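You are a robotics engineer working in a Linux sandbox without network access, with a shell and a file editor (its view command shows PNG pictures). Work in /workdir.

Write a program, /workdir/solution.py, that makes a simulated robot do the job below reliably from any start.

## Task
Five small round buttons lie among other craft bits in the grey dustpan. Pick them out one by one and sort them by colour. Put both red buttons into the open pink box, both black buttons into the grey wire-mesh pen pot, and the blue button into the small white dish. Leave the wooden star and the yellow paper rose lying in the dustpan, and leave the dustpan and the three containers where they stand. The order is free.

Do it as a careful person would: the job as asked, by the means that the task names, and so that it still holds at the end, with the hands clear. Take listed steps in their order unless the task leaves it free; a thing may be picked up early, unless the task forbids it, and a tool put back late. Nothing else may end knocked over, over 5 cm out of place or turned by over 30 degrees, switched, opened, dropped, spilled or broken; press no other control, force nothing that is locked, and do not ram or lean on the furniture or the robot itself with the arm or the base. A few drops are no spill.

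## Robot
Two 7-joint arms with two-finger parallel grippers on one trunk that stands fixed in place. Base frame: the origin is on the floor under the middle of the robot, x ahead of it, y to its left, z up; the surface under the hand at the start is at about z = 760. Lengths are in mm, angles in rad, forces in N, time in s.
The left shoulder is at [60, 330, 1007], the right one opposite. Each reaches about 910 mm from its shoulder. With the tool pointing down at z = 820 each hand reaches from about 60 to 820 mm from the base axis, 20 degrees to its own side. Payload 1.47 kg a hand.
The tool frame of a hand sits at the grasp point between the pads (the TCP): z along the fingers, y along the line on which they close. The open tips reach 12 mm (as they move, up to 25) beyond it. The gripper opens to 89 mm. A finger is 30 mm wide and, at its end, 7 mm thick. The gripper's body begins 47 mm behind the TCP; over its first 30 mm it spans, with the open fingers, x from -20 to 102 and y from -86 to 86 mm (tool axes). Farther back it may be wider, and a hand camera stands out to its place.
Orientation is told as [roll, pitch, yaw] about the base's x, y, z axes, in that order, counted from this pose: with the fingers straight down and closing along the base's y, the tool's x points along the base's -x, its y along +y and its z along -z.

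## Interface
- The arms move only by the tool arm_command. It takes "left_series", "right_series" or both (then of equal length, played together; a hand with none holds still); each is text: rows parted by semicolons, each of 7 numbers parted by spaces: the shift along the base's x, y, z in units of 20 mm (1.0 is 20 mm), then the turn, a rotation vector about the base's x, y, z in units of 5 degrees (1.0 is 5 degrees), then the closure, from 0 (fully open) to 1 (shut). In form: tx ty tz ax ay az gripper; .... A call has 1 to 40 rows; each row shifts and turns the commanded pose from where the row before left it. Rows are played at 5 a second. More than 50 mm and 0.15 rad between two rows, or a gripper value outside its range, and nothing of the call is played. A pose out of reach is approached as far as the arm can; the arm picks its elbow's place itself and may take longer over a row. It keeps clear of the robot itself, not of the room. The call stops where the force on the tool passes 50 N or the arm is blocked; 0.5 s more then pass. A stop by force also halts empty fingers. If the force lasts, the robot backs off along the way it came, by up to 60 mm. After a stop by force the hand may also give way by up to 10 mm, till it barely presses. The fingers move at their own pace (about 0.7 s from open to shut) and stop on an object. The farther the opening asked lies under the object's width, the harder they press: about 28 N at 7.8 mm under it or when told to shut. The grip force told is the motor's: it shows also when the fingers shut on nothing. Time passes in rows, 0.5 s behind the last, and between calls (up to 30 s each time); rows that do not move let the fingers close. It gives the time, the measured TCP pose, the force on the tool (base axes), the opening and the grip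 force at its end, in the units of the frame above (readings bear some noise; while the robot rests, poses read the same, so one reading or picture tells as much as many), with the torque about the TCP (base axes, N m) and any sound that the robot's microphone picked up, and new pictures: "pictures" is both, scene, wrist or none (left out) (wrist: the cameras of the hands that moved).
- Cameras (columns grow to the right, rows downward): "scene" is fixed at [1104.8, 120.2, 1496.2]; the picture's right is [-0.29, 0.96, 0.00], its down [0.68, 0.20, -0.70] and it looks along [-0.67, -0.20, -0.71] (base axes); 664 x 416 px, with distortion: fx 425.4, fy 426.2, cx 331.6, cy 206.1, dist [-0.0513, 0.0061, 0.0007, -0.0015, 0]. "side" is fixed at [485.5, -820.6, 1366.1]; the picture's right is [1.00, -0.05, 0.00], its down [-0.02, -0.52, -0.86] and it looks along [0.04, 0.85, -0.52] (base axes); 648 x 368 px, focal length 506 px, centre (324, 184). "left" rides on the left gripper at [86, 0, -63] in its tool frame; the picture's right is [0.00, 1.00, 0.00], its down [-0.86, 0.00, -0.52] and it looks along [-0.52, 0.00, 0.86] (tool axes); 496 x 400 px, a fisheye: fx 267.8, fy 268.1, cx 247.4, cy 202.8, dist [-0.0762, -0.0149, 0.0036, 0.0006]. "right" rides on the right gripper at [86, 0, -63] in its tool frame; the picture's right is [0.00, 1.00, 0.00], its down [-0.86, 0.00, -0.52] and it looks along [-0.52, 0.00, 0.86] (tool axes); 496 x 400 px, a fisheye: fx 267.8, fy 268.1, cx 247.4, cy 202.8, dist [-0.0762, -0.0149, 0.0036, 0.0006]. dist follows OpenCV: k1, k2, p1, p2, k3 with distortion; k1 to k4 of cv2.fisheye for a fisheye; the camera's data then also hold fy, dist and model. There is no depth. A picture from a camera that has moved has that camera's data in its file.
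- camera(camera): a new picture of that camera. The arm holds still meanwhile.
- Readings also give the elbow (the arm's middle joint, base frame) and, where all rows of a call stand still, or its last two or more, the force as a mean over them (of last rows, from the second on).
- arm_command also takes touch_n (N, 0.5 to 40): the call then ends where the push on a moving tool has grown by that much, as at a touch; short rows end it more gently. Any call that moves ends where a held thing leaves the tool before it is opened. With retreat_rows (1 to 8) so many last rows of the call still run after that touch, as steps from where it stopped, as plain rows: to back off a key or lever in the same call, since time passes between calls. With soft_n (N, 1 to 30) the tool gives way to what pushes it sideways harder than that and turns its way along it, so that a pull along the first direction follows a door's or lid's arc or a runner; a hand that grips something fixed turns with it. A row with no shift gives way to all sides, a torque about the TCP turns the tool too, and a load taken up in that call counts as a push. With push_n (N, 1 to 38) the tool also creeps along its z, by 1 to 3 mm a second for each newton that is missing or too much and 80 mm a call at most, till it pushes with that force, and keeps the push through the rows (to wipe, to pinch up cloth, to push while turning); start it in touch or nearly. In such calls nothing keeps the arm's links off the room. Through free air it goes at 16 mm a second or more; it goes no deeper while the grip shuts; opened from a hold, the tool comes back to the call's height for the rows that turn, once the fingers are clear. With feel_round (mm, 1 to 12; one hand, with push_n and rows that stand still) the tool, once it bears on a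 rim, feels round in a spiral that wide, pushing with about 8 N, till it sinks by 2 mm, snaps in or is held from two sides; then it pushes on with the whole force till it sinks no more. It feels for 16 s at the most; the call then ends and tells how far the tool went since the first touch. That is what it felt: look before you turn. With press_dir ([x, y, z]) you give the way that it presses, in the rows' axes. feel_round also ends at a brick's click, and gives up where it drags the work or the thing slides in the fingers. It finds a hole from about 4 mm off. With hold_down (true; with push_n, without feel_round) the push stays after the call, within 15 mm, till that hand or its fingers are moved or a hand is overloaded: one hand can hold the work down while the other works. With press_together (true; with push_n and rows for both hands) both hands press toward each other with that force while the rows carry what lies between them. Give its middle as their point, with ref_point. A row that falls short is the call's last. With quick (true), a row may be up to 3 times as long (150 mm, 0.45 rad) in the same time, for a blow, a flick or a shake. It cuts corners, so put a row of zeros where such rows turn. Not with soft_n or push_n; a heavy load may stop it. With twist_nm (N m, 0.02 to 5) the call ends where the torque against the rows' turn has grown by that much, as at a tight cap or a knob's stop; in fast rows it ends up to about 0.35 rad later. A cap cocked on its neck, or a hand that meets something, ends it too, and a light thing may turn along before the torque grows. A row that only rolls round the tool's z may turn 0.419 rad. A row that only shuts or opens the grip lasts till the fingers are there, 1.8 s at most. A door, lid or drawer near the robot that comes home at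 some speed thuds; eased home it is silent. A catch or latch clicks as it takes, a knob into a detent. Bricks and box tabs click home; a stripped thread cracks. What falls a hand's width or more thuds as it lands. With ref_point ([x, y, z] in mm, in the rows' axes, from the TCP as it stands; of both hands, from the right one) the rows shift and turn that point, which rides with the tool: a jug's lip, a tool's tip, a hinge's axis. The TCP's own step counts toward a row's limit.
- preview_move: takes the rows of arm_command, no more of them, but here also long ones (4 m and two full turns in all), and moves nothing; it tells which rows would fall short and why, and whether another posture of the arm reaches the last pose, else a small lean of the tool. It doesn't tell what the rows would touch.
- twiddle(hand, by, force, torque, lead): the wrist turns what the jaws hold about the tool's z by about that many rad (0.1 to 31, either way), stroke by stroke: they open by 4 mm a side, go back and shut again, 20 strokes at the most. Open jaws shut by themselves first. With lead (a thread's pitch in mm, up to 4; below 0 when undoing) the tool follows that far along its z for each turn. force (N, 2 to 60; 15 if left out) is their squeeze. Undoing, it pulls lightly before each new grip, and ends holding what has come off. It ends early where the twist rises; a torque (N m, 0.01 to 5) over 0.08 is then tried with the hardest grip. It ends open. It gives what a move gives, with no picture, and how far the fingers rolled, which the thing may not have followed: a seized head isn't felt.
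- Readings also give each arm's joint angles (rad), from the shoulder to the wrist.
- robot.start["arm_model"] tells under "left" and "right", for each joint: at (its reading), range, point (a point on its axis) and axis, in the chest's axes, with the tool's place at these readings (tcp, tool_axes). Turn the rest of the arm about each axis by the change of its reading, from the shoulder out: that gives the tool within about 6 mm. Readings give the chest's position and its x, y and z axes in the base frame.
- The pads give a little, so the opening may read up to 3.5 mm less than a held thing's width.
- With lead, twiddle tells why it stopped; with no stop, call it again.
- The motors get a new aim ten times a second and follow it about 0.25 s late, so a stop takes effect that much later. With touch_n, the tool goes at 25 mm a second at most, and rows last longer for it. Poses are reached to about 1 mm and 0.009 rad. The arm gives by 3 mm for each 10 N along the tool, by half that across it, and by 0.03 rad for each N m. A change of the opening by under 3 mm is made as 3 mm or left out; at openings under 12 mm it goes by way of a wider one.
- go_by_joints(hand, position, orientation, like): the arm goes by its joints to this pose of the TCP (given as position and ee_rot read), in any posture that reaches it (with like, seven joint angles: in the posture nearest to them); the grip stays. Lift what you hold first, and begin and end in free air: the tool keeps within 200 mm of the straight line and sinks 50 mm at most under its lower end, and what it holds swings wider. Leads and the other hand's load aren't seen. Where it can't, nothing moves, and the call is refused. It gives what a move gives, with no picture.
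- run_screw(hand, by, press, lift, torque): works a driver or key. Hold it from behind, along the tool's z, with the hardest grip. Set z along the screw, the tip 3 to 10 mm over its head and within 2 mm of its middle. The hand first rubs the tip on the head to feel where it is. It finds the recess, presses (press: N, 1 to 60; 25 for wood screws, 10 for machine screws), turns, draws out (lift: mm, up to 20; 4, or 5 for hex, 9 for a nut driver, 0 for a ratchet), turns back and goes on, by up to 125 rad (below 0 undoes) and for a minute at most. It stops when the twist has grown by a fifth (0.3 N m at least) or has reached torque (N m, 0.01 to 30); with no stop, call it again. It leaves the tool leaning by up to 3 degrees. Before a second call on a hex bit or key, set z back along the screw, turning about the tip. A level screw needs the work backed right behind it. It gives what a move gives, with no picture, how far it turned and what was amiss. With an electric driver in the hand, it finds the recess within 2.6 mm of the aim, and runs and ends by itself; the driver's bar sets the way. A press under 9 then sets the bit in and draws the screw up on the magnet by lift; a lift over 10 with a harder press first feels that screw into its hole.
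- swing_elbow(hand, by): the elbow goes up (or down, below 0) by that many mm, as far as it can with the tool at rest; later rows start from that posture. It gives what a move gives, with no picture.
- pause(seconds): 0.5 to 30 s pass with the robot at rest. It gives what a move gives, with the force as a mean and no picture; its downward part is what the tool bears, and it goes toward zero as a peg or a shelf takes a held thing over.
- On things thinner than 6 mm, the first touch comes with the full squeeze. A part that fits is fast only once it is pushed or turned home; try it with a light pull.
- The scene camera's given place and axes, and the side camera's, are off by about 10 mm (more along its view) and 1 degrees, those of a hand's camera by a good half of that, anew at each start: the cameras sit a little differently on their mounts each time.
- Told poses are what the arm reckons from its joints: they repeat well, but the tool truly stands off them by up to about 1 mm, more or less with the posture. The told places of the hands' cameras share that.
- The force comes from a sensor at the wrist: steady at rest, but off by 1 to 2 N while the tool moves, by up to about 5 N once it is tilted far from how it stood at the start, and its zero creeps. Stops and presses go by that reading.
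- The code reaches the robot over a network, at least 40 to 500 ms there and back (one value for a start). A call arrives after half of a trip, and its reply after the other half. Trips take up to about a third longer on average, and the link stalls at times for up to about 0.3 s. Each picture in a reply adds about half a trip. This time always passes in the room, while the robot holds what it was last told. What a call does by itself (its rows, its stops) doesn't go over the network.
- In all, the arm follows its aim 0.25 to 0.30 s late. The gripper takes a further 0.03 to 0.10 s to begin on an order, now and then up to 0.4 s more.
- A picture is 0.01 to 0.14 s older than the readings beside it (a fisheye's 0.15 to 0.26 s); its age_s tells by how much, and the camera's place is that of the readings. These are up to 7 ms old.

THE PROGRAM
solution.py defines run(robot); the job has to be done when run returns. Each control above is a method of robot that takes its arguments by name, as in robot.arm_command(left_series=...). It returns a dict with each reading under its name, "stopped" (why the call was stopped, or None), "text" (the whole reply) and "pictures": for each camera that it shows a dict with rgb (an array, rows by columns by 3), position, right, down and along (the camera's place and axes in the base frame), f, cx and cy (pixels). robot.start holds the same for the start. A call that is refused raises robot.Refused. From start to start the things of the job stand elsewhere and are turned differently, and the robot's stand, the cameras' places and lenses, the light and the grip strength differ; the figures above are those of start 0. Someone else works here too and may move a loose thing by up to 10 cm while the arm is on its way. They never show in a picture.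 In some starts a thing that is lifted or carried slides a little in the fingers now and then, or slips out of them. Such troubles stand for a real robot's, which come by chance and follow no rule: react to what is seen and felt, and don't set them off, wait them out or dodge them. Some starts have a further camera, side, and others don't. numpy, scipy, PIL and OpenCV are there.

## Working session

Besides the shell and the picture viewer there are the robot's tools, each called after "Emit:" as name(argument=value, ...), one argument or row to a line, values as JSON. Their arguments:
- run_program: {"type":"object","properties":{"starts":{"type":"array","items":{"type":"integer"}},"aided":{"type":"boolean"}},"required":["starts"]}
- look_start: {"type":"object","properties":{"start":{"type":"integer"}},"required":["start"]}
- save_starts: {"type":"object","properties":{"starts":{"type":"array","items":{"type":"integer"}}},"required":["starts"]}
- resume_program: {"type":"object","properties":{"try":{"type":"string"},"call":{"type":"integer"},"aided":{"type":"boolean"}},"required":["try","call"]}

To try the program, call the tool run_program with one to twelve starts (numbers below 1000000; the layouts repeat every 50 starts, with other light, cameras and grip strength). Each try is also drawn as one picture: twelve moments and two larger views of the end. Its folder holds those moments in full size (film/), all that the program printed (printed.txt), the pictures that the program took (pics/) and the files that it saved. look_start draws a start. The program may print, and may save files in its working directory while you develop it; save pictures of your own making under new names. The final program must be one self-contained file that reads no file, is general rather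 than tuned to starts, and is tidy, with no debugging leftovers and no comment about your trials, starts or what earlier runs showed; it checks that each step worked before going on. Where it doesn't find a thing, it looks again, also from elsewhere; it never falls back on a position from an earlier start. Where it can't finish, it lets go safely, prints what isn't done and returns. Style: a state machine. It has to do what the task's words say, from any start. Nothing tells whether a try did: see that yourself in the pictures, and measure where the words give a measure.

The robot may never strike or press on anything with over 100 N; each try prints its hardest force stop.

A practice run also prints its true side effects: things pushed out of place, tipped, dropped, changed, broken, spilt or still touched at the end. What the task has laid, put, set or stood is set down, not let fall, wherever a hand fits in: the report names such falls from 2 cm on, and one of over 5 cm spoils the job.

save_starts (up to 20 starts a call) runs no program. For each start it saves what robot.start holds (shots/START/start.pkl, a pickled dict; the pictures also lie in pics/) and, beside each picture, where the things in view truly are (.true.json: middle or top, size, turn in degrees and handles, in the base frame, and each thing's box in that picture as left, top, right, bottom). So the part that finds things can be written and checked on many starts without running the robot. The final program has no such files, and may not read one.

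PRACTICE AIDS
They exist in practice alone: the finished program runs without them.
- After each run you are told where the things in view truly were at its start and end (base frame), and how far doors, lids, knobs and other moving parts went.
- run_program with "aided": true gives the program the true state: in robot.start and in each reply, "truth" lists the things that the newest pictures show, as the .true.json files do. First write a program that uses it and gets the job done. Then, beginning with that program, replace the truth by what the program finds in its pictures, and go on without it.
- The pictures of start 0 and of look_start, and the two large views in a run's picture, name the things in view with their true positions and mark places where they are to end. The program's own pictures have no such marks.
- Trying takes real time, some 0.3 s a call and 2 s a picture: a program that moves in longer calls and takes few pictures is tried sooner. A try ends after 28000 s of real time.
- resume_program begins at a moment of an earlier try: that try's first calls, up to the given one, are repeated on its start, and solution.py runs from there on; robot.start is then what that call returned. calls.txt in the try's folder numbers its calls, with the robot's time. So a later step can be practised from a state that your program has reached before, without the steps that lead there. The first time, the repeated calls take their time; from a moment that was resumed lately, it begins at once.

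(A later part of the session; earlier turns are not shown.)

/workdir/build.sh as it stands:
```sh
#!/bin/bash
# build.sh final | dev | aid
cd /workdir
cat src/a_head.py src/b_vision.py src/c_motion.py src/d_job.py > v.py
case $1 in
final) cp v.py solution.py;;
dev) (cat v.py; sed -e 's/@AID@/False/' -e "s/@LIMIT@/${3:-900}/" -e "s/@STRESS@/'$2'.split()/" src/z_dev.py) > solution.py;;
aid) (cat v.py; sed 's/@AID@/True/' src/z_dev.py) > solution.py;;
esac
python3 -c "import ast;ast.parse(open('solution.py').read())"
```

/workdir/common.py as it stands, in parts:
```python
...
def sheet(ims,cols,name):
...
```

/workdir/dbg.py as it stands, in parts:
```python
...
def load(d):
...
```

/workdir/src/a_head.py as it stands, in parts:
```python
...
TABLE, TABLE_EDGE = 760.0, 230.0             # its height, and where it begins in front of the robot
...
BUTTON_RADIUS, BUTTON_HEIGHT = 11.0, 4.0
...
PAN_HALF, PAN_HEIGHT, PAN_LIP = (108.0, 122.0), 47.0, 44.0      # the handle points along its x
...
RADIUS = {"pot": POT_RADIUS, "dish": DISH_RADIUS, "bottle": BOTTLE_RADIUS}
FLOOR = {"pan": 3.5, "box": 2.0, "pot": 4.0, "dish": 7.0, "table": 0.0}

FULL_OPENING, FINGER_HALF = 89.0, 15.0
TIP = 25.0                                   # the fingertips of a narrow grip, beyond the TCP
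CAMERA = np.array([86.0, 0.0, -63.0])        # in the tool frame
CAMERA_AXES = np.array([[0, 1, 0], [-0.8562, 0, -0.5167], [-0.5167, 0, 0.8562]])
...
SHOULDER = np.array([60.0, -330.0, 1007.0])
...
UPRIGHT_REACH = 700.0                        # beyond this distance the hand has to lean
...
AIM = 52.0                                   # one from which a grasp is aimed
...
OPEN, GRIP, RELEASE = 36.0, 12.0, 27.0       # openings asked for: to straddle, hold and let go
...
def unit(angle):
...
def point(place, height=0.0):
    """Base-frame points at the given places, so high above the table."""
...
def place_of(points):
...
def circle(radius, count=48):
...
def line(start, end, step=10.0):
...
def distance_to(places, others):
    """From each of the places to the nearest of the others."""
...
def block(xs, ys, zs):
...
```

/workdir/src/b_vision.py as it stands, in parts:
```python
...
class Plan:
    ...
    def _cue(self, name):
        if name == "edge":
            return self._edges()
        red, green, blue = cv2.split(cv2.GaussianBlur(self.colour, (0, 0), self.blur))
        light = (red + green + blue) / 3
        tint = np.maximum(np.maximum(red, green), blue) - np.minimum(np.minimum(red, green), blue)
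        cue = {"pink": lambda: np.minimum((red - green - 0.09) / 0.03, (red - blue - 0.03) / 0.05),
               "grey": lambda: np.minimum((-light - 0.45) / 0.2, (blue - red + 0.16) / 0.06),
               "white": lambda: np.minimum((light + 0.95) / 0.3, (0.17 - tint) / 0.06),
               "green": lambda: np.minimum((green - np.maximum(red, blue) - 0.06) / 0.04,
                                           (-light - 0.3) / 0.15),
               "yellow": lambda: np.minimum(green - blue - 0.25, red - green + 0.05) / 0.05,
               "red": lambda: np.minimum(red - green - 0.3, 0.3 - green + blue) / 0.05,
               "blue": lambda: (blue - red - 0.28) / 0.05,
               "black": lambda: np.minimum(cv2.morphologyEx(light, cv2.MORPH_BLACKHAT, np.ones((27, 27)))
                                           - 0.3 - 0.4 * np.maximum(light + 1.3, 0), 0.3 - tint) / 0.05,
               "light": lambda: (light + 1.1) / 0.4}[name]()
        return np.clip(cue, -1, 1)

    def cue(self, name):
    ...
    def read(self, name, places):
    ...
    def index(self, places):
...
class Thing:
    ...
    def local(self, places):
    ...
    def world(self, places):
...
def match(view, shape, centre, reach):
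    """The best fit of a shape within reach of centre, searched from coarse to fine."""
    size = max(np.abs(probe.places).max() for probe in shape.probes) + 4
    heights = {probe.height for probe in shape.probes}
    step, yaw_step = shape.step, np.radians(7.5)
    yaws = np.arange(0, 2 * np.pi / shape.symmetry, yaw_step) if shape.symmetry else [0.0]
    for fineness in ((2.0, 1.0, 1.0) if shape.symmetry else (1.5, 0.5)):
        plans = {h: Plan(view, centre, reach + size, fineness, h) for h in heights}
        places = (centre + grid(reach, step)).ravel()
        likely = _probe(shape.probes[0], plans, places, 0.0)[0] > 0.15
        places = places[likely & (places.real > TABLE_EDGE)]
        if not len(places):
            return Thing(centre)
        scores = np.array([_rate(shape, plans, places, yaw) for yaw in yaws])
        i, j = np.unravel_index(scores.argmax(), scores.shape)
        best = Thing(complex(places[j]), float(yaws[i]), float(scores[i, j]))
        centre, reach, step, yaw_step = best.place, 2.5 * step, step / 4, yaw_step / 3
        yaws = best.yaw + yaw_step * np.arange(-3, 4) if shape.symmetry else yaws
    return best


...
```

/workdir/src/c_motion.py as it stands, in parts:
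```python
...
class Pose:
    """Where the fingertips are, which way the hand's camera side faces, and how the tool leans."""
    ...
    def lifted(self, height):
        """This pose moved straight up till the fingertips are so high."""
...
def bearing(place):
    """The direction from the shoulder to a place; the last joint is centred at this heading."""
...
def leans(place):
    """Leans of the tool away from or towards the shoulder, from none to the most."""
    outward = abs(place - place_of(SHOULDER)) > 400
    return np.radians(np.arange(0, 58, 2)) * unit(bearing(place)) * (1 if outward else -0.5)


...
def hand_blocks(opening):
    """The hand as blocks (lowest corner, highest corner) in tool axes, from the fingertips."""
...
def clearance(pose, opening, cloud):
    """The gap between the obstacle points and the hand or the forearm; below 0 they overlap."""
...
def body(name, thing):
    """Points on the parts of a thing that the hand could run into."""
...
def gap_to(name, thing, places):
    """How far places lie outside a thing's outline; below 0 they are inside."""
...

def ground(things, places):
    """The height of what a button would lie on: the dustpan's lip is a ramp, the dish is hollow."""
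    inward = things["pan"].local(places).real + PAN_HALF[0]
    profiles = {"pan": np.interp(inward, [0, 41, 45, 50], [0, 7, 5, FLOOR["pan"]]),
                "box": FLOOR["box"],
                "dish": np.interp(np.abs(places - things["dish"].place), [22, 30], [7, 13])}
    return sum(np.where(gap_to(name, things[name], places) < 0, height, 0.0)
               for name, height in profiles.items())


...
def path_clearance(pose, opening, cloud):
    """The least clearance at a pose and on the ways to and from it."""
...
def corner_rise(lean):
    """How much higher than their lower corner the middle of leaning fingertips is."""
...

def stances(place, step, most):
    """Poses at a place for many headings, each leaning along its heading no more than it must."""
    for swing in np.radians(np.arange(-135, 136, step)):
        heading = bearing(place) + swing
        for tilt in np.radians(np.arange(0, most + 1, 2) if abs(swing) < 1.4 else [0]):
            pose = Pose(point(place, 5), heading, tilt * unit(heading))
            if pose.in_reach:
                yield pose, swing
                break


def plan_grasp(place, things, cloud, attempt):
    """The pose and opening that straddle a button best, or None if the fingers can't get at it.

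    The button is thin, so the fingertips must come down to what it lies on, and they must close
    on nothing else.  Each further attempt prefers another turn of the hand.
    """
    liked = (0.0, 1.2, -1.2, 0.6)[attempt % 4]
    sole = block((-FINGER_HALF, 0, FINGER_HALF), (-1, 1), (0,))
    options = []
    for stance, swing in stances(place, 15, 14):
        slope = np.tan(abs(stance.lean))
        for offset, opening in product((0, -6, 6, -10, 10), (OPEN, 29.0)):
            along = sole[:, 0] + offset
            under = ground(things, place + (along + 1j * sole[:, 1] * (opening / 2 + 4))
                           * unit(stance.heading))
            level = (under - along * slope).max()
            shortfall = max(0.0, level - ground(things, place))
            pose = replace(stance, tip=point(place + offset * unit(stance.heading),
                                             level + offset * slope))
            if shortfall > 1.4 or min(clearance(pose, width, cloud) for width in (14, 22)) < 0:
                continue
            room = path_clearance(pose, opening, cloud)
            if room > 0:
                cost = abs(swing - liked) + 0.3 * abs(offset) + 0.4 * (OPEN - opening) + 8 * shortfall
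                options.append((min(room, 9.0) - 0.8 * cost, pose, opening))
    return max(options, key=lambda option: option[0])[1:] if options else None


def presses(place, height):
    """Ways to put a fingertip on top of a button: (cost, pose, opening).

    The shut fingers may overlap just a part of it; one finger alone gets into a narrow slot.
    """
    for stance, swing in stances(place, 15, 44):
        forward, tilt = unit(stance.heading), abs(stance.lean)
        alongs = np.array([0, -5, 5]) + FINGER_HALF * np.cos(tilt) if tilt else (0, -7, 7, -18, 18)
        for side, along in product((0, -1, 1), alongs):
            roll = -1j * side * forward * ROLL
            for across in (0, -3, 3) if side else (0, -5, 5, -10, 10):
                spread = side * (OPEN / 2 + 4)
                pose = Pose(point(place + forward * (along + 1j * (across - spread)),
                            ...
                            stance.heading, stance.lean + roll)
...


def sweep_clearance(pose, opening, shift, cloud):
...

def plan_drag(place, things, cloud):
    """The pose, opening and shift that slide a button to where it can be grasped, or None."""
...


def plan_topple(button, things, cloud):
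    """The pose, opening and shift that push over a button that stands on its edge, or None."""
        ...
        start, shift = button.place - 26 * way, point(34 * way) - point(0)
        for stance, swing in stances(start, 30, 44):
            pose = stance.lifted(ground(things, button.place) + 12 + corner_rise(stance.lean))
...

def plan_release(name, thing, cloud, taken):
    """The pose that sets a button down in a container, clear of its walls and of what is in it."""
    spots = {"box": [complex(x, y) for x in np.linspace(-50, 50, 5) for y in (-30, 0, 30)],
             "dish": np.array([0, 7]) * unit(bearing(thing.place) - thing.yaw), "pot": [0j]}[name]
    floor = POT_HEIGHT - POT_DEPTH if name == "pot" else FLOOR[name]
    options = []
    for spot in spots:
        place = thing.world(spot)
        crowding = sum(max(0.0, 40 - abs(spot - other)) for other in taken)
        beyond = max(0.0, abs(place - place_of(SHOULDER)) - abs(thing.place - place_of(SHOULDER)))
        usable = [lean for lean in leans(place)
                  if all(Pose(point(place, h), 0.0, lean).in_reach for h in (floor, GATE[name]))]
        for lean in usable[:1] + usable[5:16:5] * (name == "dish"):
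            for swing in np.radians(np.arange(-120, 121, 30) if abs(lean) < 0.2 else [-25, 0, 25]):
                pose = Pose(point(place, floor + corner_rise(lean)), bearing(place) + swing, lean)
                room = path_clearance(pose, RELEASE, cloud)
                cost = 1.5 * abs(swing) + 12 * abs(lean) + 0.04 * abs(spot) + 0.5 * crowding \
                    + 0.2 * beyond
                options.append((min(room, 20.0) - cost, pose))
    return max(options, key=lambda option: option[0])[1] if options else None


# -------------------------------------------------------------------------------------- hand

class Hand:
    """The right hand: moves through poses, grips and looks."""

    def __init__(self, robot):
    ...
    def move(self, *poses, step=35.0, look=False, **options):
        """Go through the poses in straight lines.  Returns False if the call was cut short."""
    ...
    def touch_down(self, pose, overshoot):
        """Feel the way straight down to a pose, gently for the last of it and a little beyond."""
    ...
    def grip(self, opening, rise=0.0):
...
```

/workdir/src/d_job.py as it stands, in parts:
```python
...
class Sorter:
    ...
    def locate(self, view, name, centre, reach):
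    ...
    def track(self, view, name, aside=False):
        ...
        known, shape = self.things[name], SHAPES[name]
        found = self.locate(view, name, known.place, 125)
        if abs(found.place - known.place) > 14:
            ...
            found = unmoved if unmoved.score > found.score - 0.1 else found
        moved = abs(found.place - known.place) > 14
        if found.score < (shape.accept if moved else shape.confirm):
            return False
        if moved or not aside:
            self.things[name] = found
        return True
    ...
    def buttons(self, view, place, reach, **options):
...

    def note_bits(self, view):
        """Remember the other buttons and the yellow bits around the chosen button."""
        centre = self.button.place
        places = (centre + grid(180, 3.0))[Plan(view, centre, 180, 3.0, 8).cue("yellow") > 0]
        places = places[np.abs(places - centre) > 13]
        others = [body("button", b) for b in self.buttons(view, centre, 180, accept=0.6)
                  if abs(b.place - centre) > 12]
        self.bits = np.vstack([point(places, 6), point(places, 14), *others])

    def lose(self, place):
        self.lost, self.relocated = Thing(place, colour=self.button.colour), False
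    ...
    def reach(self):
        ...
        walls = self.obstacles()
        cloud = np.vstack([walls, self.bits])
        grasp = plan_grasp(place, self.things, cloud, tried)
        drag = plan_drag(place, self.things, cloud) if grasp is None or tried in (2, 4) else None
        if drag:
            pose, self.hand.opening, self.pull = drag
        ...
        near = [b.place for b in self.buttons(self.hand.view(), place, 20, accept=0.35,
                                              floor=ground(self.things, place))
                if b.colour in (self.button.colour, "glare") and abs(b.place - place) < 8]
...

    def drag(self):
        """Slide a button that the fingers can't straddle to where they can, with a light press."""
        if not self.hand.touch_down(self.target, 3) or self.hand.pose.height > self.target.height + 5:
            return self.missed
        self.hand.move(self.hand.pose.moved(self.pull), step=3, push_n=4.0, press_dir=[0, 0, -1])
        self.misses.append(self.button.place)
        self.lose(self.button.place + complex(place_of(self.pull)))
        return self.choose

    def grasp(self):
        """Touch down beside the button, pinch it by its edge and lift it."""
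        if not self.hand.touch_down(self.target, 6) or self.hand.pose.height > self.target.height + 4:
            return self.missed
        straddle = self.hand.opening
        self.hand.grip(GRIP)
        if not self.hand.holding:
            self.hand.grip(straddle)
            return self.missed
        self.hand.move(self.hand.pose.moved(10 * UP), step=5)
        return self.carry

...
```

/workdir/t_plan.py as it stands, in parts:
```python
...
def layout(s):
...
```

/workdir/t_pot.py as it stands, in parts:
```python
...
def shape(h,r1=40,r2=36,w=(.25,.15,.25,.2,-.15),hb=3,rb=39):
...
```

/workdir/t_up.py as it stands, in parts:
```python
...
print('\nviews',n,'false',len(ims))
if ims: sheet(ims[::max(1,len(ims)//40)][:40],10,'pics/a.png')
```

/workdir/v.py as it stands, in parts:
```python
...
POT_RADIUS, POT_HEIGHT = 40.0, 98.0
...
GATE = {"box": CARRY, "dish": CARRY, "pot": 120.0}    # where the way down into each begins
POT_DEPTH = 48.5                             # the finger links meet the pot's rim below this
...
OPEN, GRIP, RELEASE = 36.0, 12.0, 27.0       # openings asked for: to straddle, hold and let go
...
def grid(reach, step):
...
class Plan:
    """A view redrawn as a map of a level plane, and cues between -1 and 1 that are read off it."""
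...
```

```bash
cd /workdir; cp -r src src_bak_014; cat > /tmp/e1.py <<'E'
import re
def sub(f,a,b,n=1):
    p='/workdir/src/'+f; s=open(p).read(); assert s.count(a)==n,(f,a,s.count(a)); open(p,'w').write(s.replace(a,b))
def between(f,a,b,new):
    p='/workdir/src/'+f; s=open(p).read(); i=s.index(a); j=s.index(b,i); open(p,'w').write(s[:i]+new+s[j:])
E
cat > /tmp/e2.py <<'E'
exec(open('/tmp/e1.py').read())
sub('a_head.py','''"table": 0.0}
''','''"table": 0.0}
LIP = ([0, 41, 45, 50], [0, 7, 5, FLOOR["pan"]])                # the pan's floor, from its edge inward
SEAT = ([-11, 11, 41, 59], [0, 1.9, 7, FLOOR["pan"]])           # the underside of a button lying there
RAMP = 0.17                                                     # the slope of the lip
''')
# F: bounded match
sub('b_vision.py','''    step, yaw_step = shape.step, np.radians(7.5)
''','''    step, yaw_step, origin, limit = shape.step, np.radians(7.5), centre, reach
''')
sub('b_vision.py','''places = places[likely & (places.real > TABLE_EDGE)]''','''places = places[likely & (places.real > TABLE_EDGE) & (np.abs(places - origin) < limit)]''')
between('d_job.py','''        found = self.locate(view, name, known.place, 125)''','''        moved = abs''','''        found = self.locate(view, name, known.place, 130)
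        if abs(found.place - known.place) > 14:
            unmoved = self.locate(view, name, known.place, 12)
            if found.score < max(unmoved.score + 0.1, shape.accept):
                found = unmoved
''')
sub('d_job.py','''        moved = abs(found.place - known.place) > 14
        if found.score < (shape.accept if moved else shape.confirm):
            return False
        if moved or not aside:
''','''        if found.score < shape.confirm:
            return False
        if abs(found.place - known.place) > 14 or not aside:
''')
# B, C
sub('c_motion.py','''def ground(things, places):
    """The height of what a button would lie on: the dustpan's lip is a ramp, the dish is hollow."""
    inward = things["pan"].local(places).real + PAN_HALF[0]
    profiles = {"pan": np.interp(inward, [0, 41, 45, 50], [0, 7, 5, FLOOR["pan"]]),
''','''def ground(things, places, lip=LIP):
    """The height of what a button would lie on: the dustpan's lip is a ramp, the dish is hollow."""
    inward = things["pan"].local(places).real + PAN_HALF[0]
    profiles = {"pan": np.interp(inward, *lip),
''')
between('c_motion.py','def stances(','def presses(','''def usable(pose, height=AIM):
    """Whether the arm reaches a pose and the way straight down to it."""
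    return pose.in_reach and pose.lifted(height).in_reach


def stances(place, step, most, ahead=0.0):
    """Poses at a place for many headings, each leaning along its heading no more than it must
    to reach so far ahead of it."""
    for swing in np.radians(np.arange(-135, 136, step)):
        heading = bearing(place) + swing
        for tilt in np.radians(np.arange(0, most + 1, 2) if abs(swing) < 1.4 else [0]):
            if usable(Pose(point(place + ahead * unit(heading), 5), heading, tilt * unit(heading))):
                yield Pose(point(place, 5), heading, tilt * unit(heading)), swing
                break


def straddle(stance, offset, opening, things):
    """The pose in which the fingertips stand on the ground beside a button, and by how much they
    then stay above its underside while they close."""
    place, axes = stance.place, stance.axes
    centre = place + offset * unit(stance.heading)
    across = np.linspace(BUTTON_RADIUS, opening / 2 + 5, 4)
    soles = block(np.linspace(-FINGER_HALF, FINGER_HALF, 7), np.r_[across, -across], (0,)) @ axes.T
    level = (ground(things, centre + place_of(soles)) - soles[:, 2]).max()
    pinch = block((-offset,), (-BUTTON_RADIUS, BUTTON_RADIUS), (0,)) @ axes.T
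    shortfall = (level + pinch[:, 2] - ground(things, centre + place_of(pinch), SEAT)).max()
    return replace(stance, tip=point(centre, level)), max(0.0, shortfall)


def plan_grasp(place, things, cloud, attempt):
    """The pose and opening that straddle a button best, or None if the fingers can't get at it.

    The button is thin, so the fingertips must come down to what it lies on, and they must close
    on nothing else.  Each further attempt prefers another turn of the hand.
    """
    liked = (0.0, 1.2, -1.2, 0.6)[attempt % 4]
    pan, choices = things["pan"], list(stances(place, 15, 14))
    if gap_to("pan", pan, place) < 0 and pan.local(place).real < PAN_LIP - PAN_HALF[0]:
        choices += [(replace(stance, lean=RAMP * unit(pan.yaw)), swing) for stance, swing in choices]
    options = []
    for (stance, swing), offset, opening in product(choices, (0, -6, 6, -10, 10), (OPEN, 29.0)):
        pose, shortfall = straddle(stance, offset, opening, things)
        if shortfall > 1.4 or not usable(pose) \\
                or min(clearance(pose, width, cloud) for width in (14, 22)) < 0:
            continue
        room = path_clearance(pose, opening, cloud)
        if room > 0:
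            cost = abs(swing - liked) + 0.3 * abs(offset) + 0.4 * (OPEN - opening) + 8 * shortfall
            options.append((min(room, 9.0) - 0.8 * cost, pose, opening))
    return max(options, key=lambda option: option[0])[1:] if options else None


''')
sub('c_motion.py','stances(place, 15, 44):','stances(place, 15, 44, FINGER_HALF):')
sub('c_motion.py','(0, -7, 7, -18, 18)','(0, -7, 7, -14, 14)')
between('c_motion.py','def plan_drag(','def plan_topple(','''def ease(places, things, cloud):
    """How easy it would be to grasp a button at the places."""
    heights = cloud[:, 2] - TABLE
    room = distance_to(places, place_of(cloud[(heights > 5) & (heights < 35)]))
    crowding = np.exp(-np.abs(places[:, None] - place_of(cloud[heights > 12])) / 40).sum(1)
    uneven = np.ptp(ground(things, places[:, None] + circle(24, 12)), axis=1)
    far = np.maximum(np.abs(places - place_of(SHOULDER)) - UPRIGHT_REACH, 0)
    return np.minimum(room, 36) - 0.6 * crowding - 1.5 * uneven - 0.4 * far


def plan_drag(place, things, cloud):
    """The pose, opening and shift that slide a button towards where it can be grasped, or None."""
    low = place_of(cloud[(cloud[:, 2] < TABLE + 35) & (cloud[:, 2] > TABLE + 5)])
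    pulls = np.outer([20, 35, 55, 80, 110], circle(1, 48) * unit(things["pan"].yaw))
    paths = place + np.outer(pulls, np.linspace(0, 1, 16))
    room, heights, ends = distance_to(paths, low), ground(things, paths, SEAT), paths[:, -1]
    merit = ease(ends, things, cloud) - ease(paths[0, :1], things, cloud) - 0.1 * np.abs(ends - place)
    free = (room.min(1) >= np.minimum(room[:, 0], 15) - 2.5) & (ends.real > TABLE_EDGE + 40) \\
        & (heights.max(1) < heights[:, 0] + 1) & (merit > -6)
    options = []
    for cost, pose, opening in sorted(presses(place, heights[0, 0] + BUTTON_HEIGHT), key=lambda p: p[0]):
        if usable(pose) and clearance(pose, opening, cloud) > 0:
            options.append((min(path_clearance(pose, opening, cloud), 4.0) - cost, pose, opening))
        if len(options) == 60:
            break
    options = sorted(options, key=lambda option: -option[0])[:8]
    for end, (_, pose, opening) in product(ends[free][np.argsort(-merit[free])][:40], options):
        shift = point(end) - point(place)
        if usable(pose.moved(shift)) and sweep_clearance(pose, opening, shift, cloud) > -0.5:
            return pose, opening, shift
    return None


''')
sub('c_motion.py','''            if room > 0:
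                cost = abs(swing) + 10 * abs(stance.lean) + 6''','''            if room > 0 and usable(pose.moved(shift)):
                cost = abs(swing) + 10 * abs(stance.lean) + 6''')
sub('c_motion.py','stances(start, 30, 44):','stances(start, 30, 44, 34):')
# A
between('d_job.py','    def drag(self):','    def grasp(self):','''    def drag(self):
        """Slide a button that the fingers can't straddle to where they can, with a light press.

        It goes in short stages, and ends if the fingertip drops off the button.
        """
        touched = self.hand.touch_down(self.target, 6)
        start, place = self.hand.pose, self.button.place
        if not touched or abs(start.height - self.target.height + 0.5) > 2.6:
            return self.missed
        self.misses.append(place)
        above = start.height - ground(self.things, place, SEAT)
        for place in line(place, place + complex(place_of(self.pull)), 9)[1:]:
            goal = start.moved(point(place) - point(self.button.place)).lifted(self.hand.pose.height)
            moved = self.hand.move(goal, step=3, push_n=4.0, press_dir=[0, 0, -1])
            if not moved or self.hand.pose.height < ground(self.things, place, SEAT) + above - 2.5:
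                break
        self.lose(complex(place))
        return self.choose

''')
sub('d_job.py','floor=ground(self.things, place))','floor=ground(self.things, place, SEAT))')
sub('d_job.py','''        straddle = self.hand.opening
''','''        opening = self.hand.opening
''')
sub('d_job.py','self.hand.grip(straddle)','self.hand.grip(opening)')
E
python3 /tmp/e2.py && ./build.sh dev "" && cat > t_seq.py <<'E'
# simulate plan sequences from random awkward spots
from t_plan import *
def scene(s):
    things,B,others=layout(s)
    star=things['pan'].world(23-100j); rose=things['pan'].world(70)
    bits=np.vstack([point(c+circle(r,16),h) for c,r in ((star,15),(rose,12)) for h in (6,14)])
    return things,bits
def seq(s,p,things,bits):
    out=[]
    for k in range(5):
        b=bits[np.abs(place_of(bits)-p)>13]
        cloud=np.vstack([body(n,t) for n,t in things.items()]+[b])
        g=plan_grasp(p,things,cloud,0)
        if g: return out+['G h%.0f l%.0f o%.0f a%.0f'%(np.degrees(g[0].heading),np.degrees(abs(g[0].lean)),g[1],abs(g[0].place-p))]
        d=plan_drag(p,things,cloud)
        if not d: return out+['NONE']
        p=p+complex(place_of(d[2])); out.append('D%s%s'%('1'*(d[1]>0),np.round(things['pan'].local(p))))
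    return out+['LONG']
def spot(kind,things,rng):
    pan,box=things['pan'],things['box']; sg=rng.choice([-1,1]); u=rng.uniform
    return complex({'side':pan.world(u(-90,60)+1j*sg*u(100,108)),'back':pan.world(u(70,90)+1j*u(-90,90)),'corner':pan.world(78+106j*sg),
               'out':pan.world(u(-100,0)-1j*u(133,136)),'lip':pan.world(u(-115,-40)+1j*u(-100,100)),
               'boxout':box.world(rng.choice([sg*108+1j*u(-60,60),sg*88j+u(-80,80)])),'pot':things['pot'].place+54*unit(u(0,7)),'dishout':things['dish'].place+54*unit(u(0,7)),
               'boxin':box.world(rng.choice([sg*80+1j*u(-50,50),sg*60j+u(-70,70),u(-50,50)+0j])),'dishin':things['dish'].place+u(0,15)*unit(u(0,7)),
               'far':things['dish'].place-u(70,110)*unit(bearing(things['dish'].place)+u(-1,1))}[kind])
if __name__=='__main__':
    rng=np.random.default_rng(int(sys.argv[2])); 
    for kind in sys.argv[3:]:
        for i in range(int(sys.argv[1])):
            s=int(rng.integers(50)); things,bits=scene(s); p=spot(kind,things,rng); t0=time.time()
            if kind in('out','boxout','far','pot','dishout') and min(gap_to(n,t,p) for n,t in things.items())<10: continue
            print(kind,s,np.round(things['pan'].local(p)),'d%.0f'%abs(p-place_of(SHOULDER)),'box%.0f'%gap_to('box',things['box'],p),' '.join(seq(s,p,things,bits)),'%.1fs'%(time.time()-t0),flush=True)
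E
(python3 t_seq.py 14 1 out far > /tmp/a.txt & python3 t_seq.py 12 2 lip side back > /tmp/b.txt; wait); cat /tmp/a.txt /tmp/b.txt
```

```text
out 3 (-46-134j) d494 box11 D1(-81-134j) D1(-190-119j) G h10 l0 o36 a0 1.2s
out 10 (-25-133j) d514 box91 G h0 l0 o36 a10 0.0s
out 12 (-19-136j) d517 box183 G h0 l0 o36 a10 0.0s
out 13 (-74-133j) d610 box167 G h6 l0 o36 a10 0.0s
out 48 (-62-134j) d555 box11 D1(-82-132j) D1(-117-132j) G h112 l0 o36 a6 1.5s
out 10 (-97-134j) d482 box164 G h8 l0 o36 a10 0.0s
out 26 (-39-133j) d584 box12 D1(-59-133j) D1(-79-133j) D1(-189-133j) G h18 l0 o36 a0 1.8s
out 1 (-92-134j) d556 box11 D(-124-147j) G h114 l0 o36 a0 0.8s
out 23 (-88-133j) d568 box12 D(-198-133j) G h19 l0 o36 a0 0.7s
far 20 (-153-303j) d691 box116 G h25 l0 o36 a0 0.3s
far 41 (-220-269j) d592 box130 G h12 l0 o36 a0 0.3s
far 24 (-248-177j) d584 box156 G h45 l0 o36 a0 0.3s
far 2 (-255-148j) d558 box165 G h5 l0 o36 a10 0.2s
far 35 (-126-337j) d720 box42 G h15 l2 o36 a0 0.1s
far 19 (-25-328j) d711 box33 G h11 l0 o36 a0 0.3s
far 41 (-162-218j) d558 box72 G h19 l0 o36 a0 0.3s
far 45 (-237-120j) d422 box195 G h30 l0 o36 a0 0.3s
far 12 (-161-148j) d473 box157 G h15 l0 o36 a0 0.3s
far 15 (-222-216j) d635 box132 G h25 l0 o36 a0 0.2s
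far 11 (-199-142j) d506 box109 G h7 l0 o36 a0 0.3s
far 21 (-291-208j) d544 box201 G h11 l0 o36 a0 0.2s
far 25 (-253-186j) d680 box163 G h8 l0 o36 a0 0.2s
lip 41 (-111-45j) d423 box100 G h93 l0 o36 a10 0.0s
lip 28 (-107-79j) d636 box66 G h87 l10 o36 a10 0.1s
lip 3 (-112+40j) d309 box185 G h89 l0 o36 a10 0.0s
lip 7 (-77+87j) d448 box232 G h15 l10 o36 a0 0.2s
lip 4 (-82-36j) d441 box109 G h53 l10 o36 a0 0.2s
lip 23 (-81+34j) d436 box179 G h72 l10 o36 a6 0.2s
lip 44 (-112+77j) d411 box222 G h84 l0 o36 a10 0.0s
lip 26 (-63-83j) d528 box62 G h93 l0 o29 a0 0.1s
lip 18 (-103+4j) d403 box158 G h88 l10 o36 a10 0.1s
lip 34 (-112+40j) d477 box185 G h84 l0 o36 a10 0.0s
lip 11 (-43-66j) d479 box79 G h87 l0 o36 a6 0.1s
lip 16 (-76-15j) d477 box130 G h47 l10 o36 a0 0.2s
side 34 (-21+102j) d498 box247 G h7 l0 o36 a10 0.1s
side 13 (-38+107j) d469 box391 G h-3 l0 o29 a10 0.1s
side 21 (-54-101j) d546 box44 D(-34-24j) G h61 l0 o36 a0 0.3s
side 13 (26+101j) d527 box420 G h1 l0 o36 a6 0.2s
side 9 (19-101j) d530 box44 D(-36-101j) G h4 l0 o29 a6 0.7s
side 27 (-20+102j) d505 box245 G h-3 l0 o36 a10 0.1s
side 33 (58-106j) d755 box39 D(3-11j) G h50 l0 o36 a0 0.4s
side 32 (21-105j) d664 box40 NONE 0.7s
side 21 (-22-101j) d567 box44 G h26 l0 o36 a10 0.2s
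side 27 (-86+101j) d452 box243 G h8 l10 o36 a10 0.2s
side 18 (-78+105j) d333 box255 G h-5 l10 o36 a10 0.1s
side 32 (49+104j) d541 box249 G h-5 l0 o29 a6 0.2s
back 13 (82-76j) d675 box296 G h80 l0 o36 a10 0.2s
back 19 (80-61j) d559 box84 G h93 l0 o36 a10 0.2s
back 12 (86-64j) d525 box266 G h90 l0 o36 a10 0.2s
back 44 (84-73j) d657 box72 G h84 l0 o36 a10 0.2s
back 19 (83+47j) d497 box192 G h88 l0 o29 a10 0.2s
back 7 (85-72j) d675 box73 G h90 l0 o36 a10 0.2s
back 34 (82-25j) d659 box120 D(-28-25j) G h41 l0 o36 a0 0.6s
back 7 (73+13j) d609 box158 D(-29+55j) G h46 l0 o36 a0 0.5s
back 18 (84+87j) d464 box215 G h99 l0 o36 a10 0.2s
back 1 (81+88j) d508 box233 G h103 l0 o36 a10 0.2s
back 37 (81-78j) d566 box67 G h94 l0 o36 a6 0.2s
back 9 (83-61j) d544 box84 G h92 l0 o36 a10 0.2s
```

```bash
cd /workdir; cat > /tmp/e3.py <<'E'
exec(open('/tmp/e1.py').read())
sub('c_motion.py','- 0.6 * crowding -','- 0.6 * crowding * (room < 24) -')
E
python3 /tmp/e3.py; ./build.sh dev ""; cat > t_bits.py <<'E'
from dbg import *
ims=[]; rows=[]
for d in sorted(glob.glob('runs/010_*')+glob.glob('runs/011_*')+glob.glob('runs/014_*')):
    Vs=[V for V in load(d) if V.e['state']=='choose']
    V=Vs[0]; T={t['name']:t for t in V.e['r']['truth']}
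    star=[t for t in V.e['r']['truth'] if 'star' in t['name'] and abs(complex(*t['centre'][:2])-V.e['T']['pan'][0])<150]
    rose=[t for t in V.e['r']['truth'] if 'rose' in t['name'] and abs(complex(*t['centre'][:2])-V.e['T']['pan'][0])<150]
    if not rows: print(star,rose)
    c=V.e['T']['pan'][0]; P=v.Plan(V,c,170,1.0,8); col=cv2.GaussianBlur(P.colour,(0,0),1.5)
    o=d[5:]
    for t,r in ((star,6),(rose,8)):
        if t:
            x=col[P.index(complex(*t[0]['centre'][:2])+np.r_[v.circle(r,16),v.circle(r/2,8)])]
            o+='  | L%.2f rb %s rg %s'%(np.median(x),np.percentile(x[:,0]-x[:,2],[10,50,90]).round(2),np.percentile(x[:,0]-x[:,1],[10,50,90]).round(2))
    x=col[P.index(c+v.grid(80,5).ravel())]; o+=' | floor rb %s'%np.percentile(x[:,0]-x[:,2],[10,50,90]).round(2)
    print(o); rows.append(1)
    r,g,b=cv2.split(col); cue=(np.minimum(r-b-0.16,g-b-0.07)>0)&(P.seen>0)
    im=(np.clip(np.exp(col*.7),0,1)*255).astype(np.uint8); im[cue]=im[cue]//2+np.array([0,120,0],np.uint8); ims.append(im[::-1,::-1][20:-20,20:-20].copy())
sheet(ims[:20],5,'pics/a.png')
E
python3 t_bits.py
```

```text
[{'name': 'wooden star', 'centre': [520.0, 40.0, 766.0], 'size': [31.0, 32.0, 4.0], 'yaw': -90.0, 'tilt': 0, 'foot_top_z': [764.0, 768.0]}] [{'name': 'rolled paper rose', 'centre': [420.0, 87.0, 769.0], 'size': [25.0, 24.0, 12.0], 'yaw': -90.0, 'tilt': 0, 'foot_top_z': [763.0, 775.0]}]
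010_start1  | L-0.67 rb [0.33 0.39 0.41] rg [0.14 0.17 0.18]  | L-1.17 rb [0.32 0.43 0.54] rg [0.08 0.1  0.13] | floor rb [-0.06 -0.05  0.  ]
010_start17  | L-0.80 rb [0.42 0.44 0.45] rg [0.19 0.21 0.21]  | L-1.24 rb [0.28 0.49 0.63] rg [0.11 0.14 0.16] | floor rb [-0.06 -0.03  0.02]
010_start27  | L-0.72 rb [0.37 0.4  0.4 ] rg [0.16 0.17 0.17]  | L-1.29 rb [0.28 0.38 0.49] rg [0.07 0.09 0.11] | floor rb [-0.06 -0.05 -0.02]
010_start43  | L-1.19 rb [0.35 0.43 0.49] rg [0.14 0.17 0.2 ]  | L-1.46 rb [0.41 0.47 0.66] rg [0.09 0.1  0.14] | floor rb [-0.11 -0.04  0.04]
010_start5  | L-0.89 rb [0.35 0.37 0.38] rg [0.15 0.16 0.17]  | L-1.29 rb [0.26 0.36 0.54] rg [0.06 0.08 0.1 ] | floor rb [-0.09 -0.06 -0.01]
010_start67  | L-0.79 rb [0.37 0.41 0.42] rg [0.18 0.19 0.2 ]  | L-1.27 rb [0.36 0.4  0.59] rg [0.09 0.11 0.13] | floor rb [-0.05 -0.04 -0.  ]
010_start78  | L-1.05 rb [0.37 0.39 0.41] rg [0.13 0.14 0.15]  | L-1.43 rb [0.28 0.44 0.54] rg [0.04 0.07 0.09] | floor rb [-0.1  -0.03  0.01]
010_start85  | L-1.25 rb [0.37 0.39 0.41] rg [0.16 0.17 0.17]  | L-1.40 rb [0.17 0.37 0.54] rg [0.03 0.07 0.11] | floor rb [-0.13 -0.08 -0.02]
011_start0  | L-0.85 rb [0.28 0.31 0.31] rg [0.08 0.09 0.09]  | L-1.21 rb [0.22 0.33 0.48] rg [-0.    0.02  0.05] | floor rb [-0.16 -0.13 -0.07]
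011_start24  | L-0.79 rb [0.37 0.41 0.42] rg [0.17 0.18 0.19]  | L-1.28 rb [0.36 0.43 0.52] rg [0.08 0.1  0.12] | floor rb [-0.06 -0.04 -0.  ]
011_start28  | L-0.79 rb [0.34 0.38 0.4 ] rg [0.13 0.14 0.15]  | L-1.35 rb [0.26 0.39 0.58] rg [0.04 0.07 0.11] | floor rb [-0.09 -0.07 -0.03]
011_start33  | L-0.72 rb [0.37 0.4  0.41] rg [0.15 0.16 0.17]  | L-1.19 rb [0.3  0.42 0.56] rg [0.06 0.08 0.11] | floor rb [-0.07 -0.06 -0.02]
011_start4  | L-0.70 rb [0.36 0.4  0.41] rg [0.18 0.19 0.2 ]  | L-1.27 rb [0.34 0.45 0.6 ] rg [0.1  0.12 0.14] | floor rb [-0.06 -0.05  0.01]
011_start42  | L-0.71 rb [0.33 0.35 0.36] rg [0.11 0.12 0.12]  | L-1.31 rb [0.13 0.35 0.5 ] rg [0.   0.04 0.08] | floor rb [-0.11 -0.09 -0.04]
011_start46  | L-1.08 rb [0.32 0.38 0.38] rg [0.15 0.17 0.17]  | L-1.26 rb [0.28 0.39 0.54] rg [0.07 0.09 0.12] | floor rb [-0.1  -0.07  0.01]
011_start49  | L-0.78 rb [0.34 0.35 0.35] rg [0.14 0.14 0.14]  | L-1.17 rb [0.31 0.37 0.49] rg [0.06 0.07 0.09] | floor rb [-0.11 -0.09 -0.05]
014_start31  | L-0.88 rb [0.32 0.34 0.35] rg [0.14 0.15 0.15]  | L-1.19 rb [0.25 0.36 0.61] rg [0.06 0.08 0.13] | floor rb [-0.11 -0.05 -0.01]
014_start35  | L-1.43 rb [0.38 0.44 0.45] rg [0.16 0.18 0.19]  | L-1.46 rb [0.24 0.44 0.61] rg [0.06 0.09 0.12] | floor rb [-0.07 -0.05 -0.02]
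014_start50  | L-0.78 rb [0.32 0.35 0.35] rg [0.11 0.12 0.12]  | L-1.17 rb [0.29 0.43 0.59] rg [0.03 0.05 0.08] | floor rb [-0.13 -0.11 -0.07]
014_start55  | L-0.75 rb [0.39 0.42 0.43] rg [0.16 0.17 0.18]  | L-1.33 rb [0.33 0.49 0.61] rg [0.09 0.12 0.15] | floor rb [-0.07 -0.04  0.01]
014_start77  | L-0.73 rb [0.35 0.39 0.4 ] rg [0.16 0.17 0.18]  | L-1.40 rb [0.35 0.46 0.62] rg [0.08 0.1  0.12] | floor rb [-0.06 -0.05 -0.02]
014_start78  | L-1.04 rb [0.36 0.4  0.41] rg [0.14 0.15 0.15]  | L-1.46 rb [0.28 0.41 0.54] rg [0.04 0.07 0.09] | floor rb [-0.1  -0.03  0.01]
014_start93  | L-1.15 rb [0.37 0.41 0.44] rg [0.15 0.16 0.17]  | L-1.42 rb [0.32 0.47 0.61] rg [0.07 0.09 0.12] | floor rb [-0.08 -0.06 -0.02]
```

View /workdir/pics/a.png

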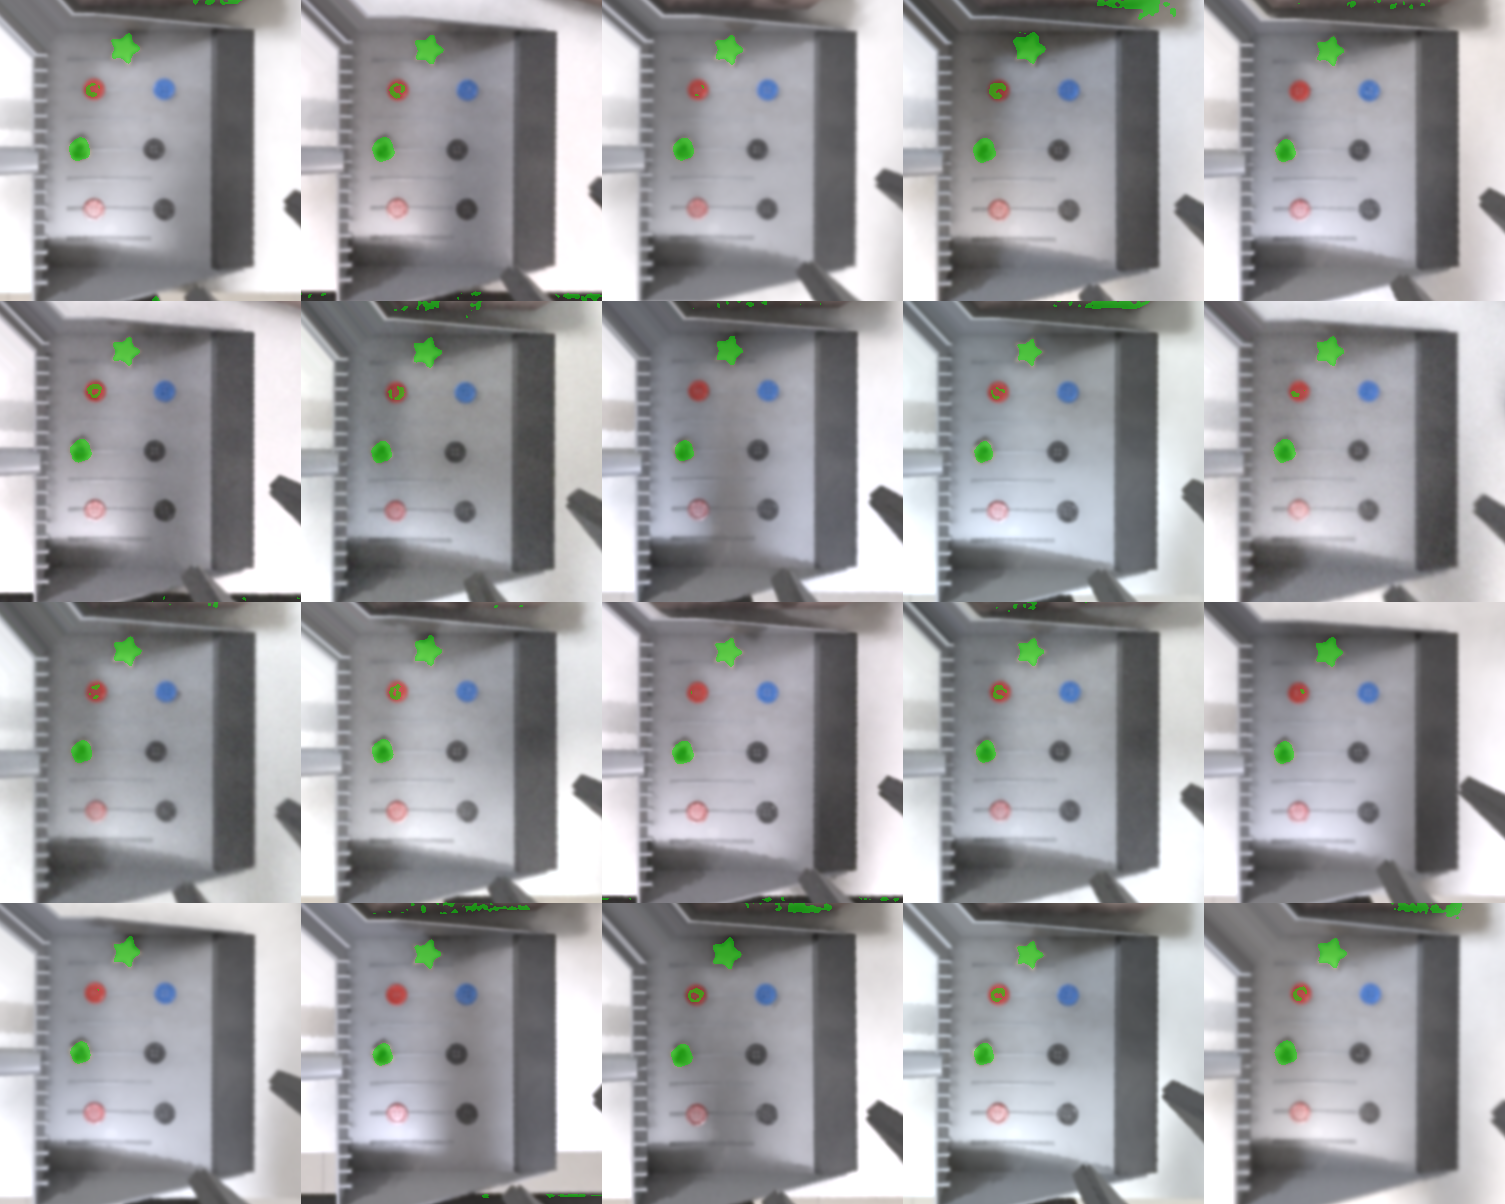

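```bash
cd /workdir; cat > /tmp/e4.py <<'E'
exec(open('/tmp/e1.py').read())
sub('b_vision.py','''"yellow": lambda: np.minimum(green - blue - 0.25, red - green + 0.05) / 0.05,''','''"warm": lambda: np.minimum(red - blue - 0.16, green - blue - 0.09) / 0.05,''')
between('d_job.py','    def note_bits(','    def lose(','''    def note_bits(self, view):
        """Remember the other buttons around the chosen one, and the wooden and yellow things."""
        centre = self.button.place
        places = (centre + grid(180, 3.0))[Plan(view, centre, 180, 3.0, 8).cue("warm") > 0]
        places = places[(np.abs(places - centre) > 13) & (gap_to("box", self.things["box"], places) > 15)]
        others = [body("button", b) for b in self.buttons(view, centre, 180, accept=0.6)
                  if abs(b.place - centre) > 12]
        self.bits = np.vstack([point(places, 6), point(places, 13), *others])

''')
between('d_job.py','''        cloud = np.vstack([walls, self.bits])
        grasp''','''        if drag:''','''        for cloud in (np.vstack([walls, self.bits]), walls):       # it may lie on top of a bit
            grasp = plan_grasp(place, self.things, cloud, tried)
            drag = plan_drag(place, self.things, cloud) if grasp is None or tried in (2, 4) else None
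            if grasp or drag:
                break
''')
between('c_motion.py','def plan_release(','# -------------------------------------------------------------------------------------- hand','''def plan_release(name, thing, cloud, taken):
    """The pose that sets a button down in a container, clear of its walls and of what is in it."""
    spots = {"box": [complex(x, y) for x in np.linspace(-50, 50, 5) for y in (-30, 0, 30)],
             "dish": np.array([0, 7, -8, -16]) * unit(bearing(thing.place) - thing.yaw),
             "pot": [0j]}[name]
    floor = POT_HEIGHT - POT_DEPTH if name == "pot" else FLOOR[name]
    options = []
    for spot in spots:
        place = thing.world(spot)
        crowding = sum(max(0.0, 40 - abs(spot - other)) for other in taken)
        beyond = max(0.0, abs(place - place_of(SHOULDER)) - abs(thing.place - place_of(SHOULDER)))
        fitting = [lean for lean in leans(place)
                   if usable(Pose(point(place, floor), 0.0, lean), GATE[name])]
        for lean in fitting[:1] + fitting[5:16:5] * (name == "dish"):
            for swing in np.radians(np.arange(-120, 121, 30) if abs(lean) < 0.2 else [-25, 0, 25]):
                for rise in range(0, 19, 3):
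                    pose = Pose(point(place, floor + corner_rise(lean) + rise), bearing(place) + swing, lean)
                    room = path_clearance(pose, RELEASE, cloud)
                    if room > 1.5 or name == "pot":
                        break
                cost = 1.5 * abs(swing) + 12 * abs(lean) + 0.04 * abs(spot) + 0.5 * crowding \\
                    + 0.2 * beyond + rise
                options.append((min(room, 20.0) + 2 * min(room, 0.0) - cost, pose))
    return max(options, key=lambda option: option[0])[1] if options else None


''')
sub('c_motion.py','np.arange(0, 58, 2)','np.arange(0, 66, 2)')
E
python3 /tmp/e4.py; ./build.sh dev ""; cat > t_rel.py <<'E'
from t_plan import *
things,B,o=layout(43); d0=things['dish'].place; u=unit(bearing(d0))
for D in range(640,960,20):
    things['dish']=Thing(complex(place_of(SHOULDER)+D*u)); t0=time.time()
    cloud=np.vstack([body(n,t) for n,t in things.items() if n!='bottle'])
    p=plan_release('dish',things['dish'],cloud,[])
    if p is None: print(D,None); continue
    low=min((p.tip+block(*np.array(b).T)@p.axes.T)[:,2].min() for b in hand_blocks(RELEASE)[:5])-760
    print(D,'spot',np.round((p.place-things['dish'].place)/u),'h%.1f rise%.0f lean%.0f sw%.0f room%.1f lowest%.0f'%(p.height,p.height-7-corner_rise(p.lean),np.degrees(abs(p.lean)),np.degrees(p.heading-bearing(p.place)),path_clearance(p,RELEASE,cloud),low),'%.1fs'%(time.time()-t0))
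print(sorted(round(abs(layout(s)[0]['dish'].place-place_of(SHOULDER))) for s in range(50)))
E
python3 t_rel.py
```

```text
640 spot 0j h7.0 rise0 lean0 sw90 room1.9 lowest79 0.8s
660 spot 0j h7.0 rise0 lean0 sw90 room1.9 lowest79 0.9s
680 spot 0j h7.0 rise0 lean0 sw60 room2.8 lowest79 0.9s
700 spot (-16-0j) h25.0 rise18 lean0 sw60 room-0.3 lowest97 1.0s
720 spot (7+0j) h14.0 rise6 lean4 sw0 room2.0 lowest84 0.8s
740 spot 0j h8.6 rise0 lean6 sw0 room2.4 lowest78 0.7s
760 spot 0j h10.1 rise-0 lean12 sw-25 room1.6 lowest72 0.6s
780 spot (-16-0j) h28.1 rise18 lean12 sw-25 room0.1 lowest90 0.6s
800 spot (-8-0j) h29.6 rise18 lean18 sw25 room-0.2 lowest85 0.6s
820 spot (7+0j) h14.0 rise0 lean28 sw-25 room1.5 lowest58 0.7s
840 spot (7+0j) h15.4 rise-0 lean34 sw0 room4.6 lowest63 0.7s
860 spot (7+0j) h16.6 rise0 lean40 sw0 room4.3 lowest56 0.6s
880 spot 0j h24.1 rise6 lean48 sw0 room3.0 lowest47 0.6s
900 spot (-16-0j) h36.5 rise18 lean50 sw0 room1.3 lowest55 0.1s
920 None
940 None
[471, 491, 498, 505, 533, 539, 542, 555, 577, 583, 591, 600, 603, 608, 619, 620, 626, 634, 637, 654, 659, 704, 714, 714, 718, 722, 722, 727, 731, 747, 749, 755, 755, 758, 759, 769, 769, 773, 781, 784, 791, 795, 796, 805, 815, 841, 844, 854, 868, 883]
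```

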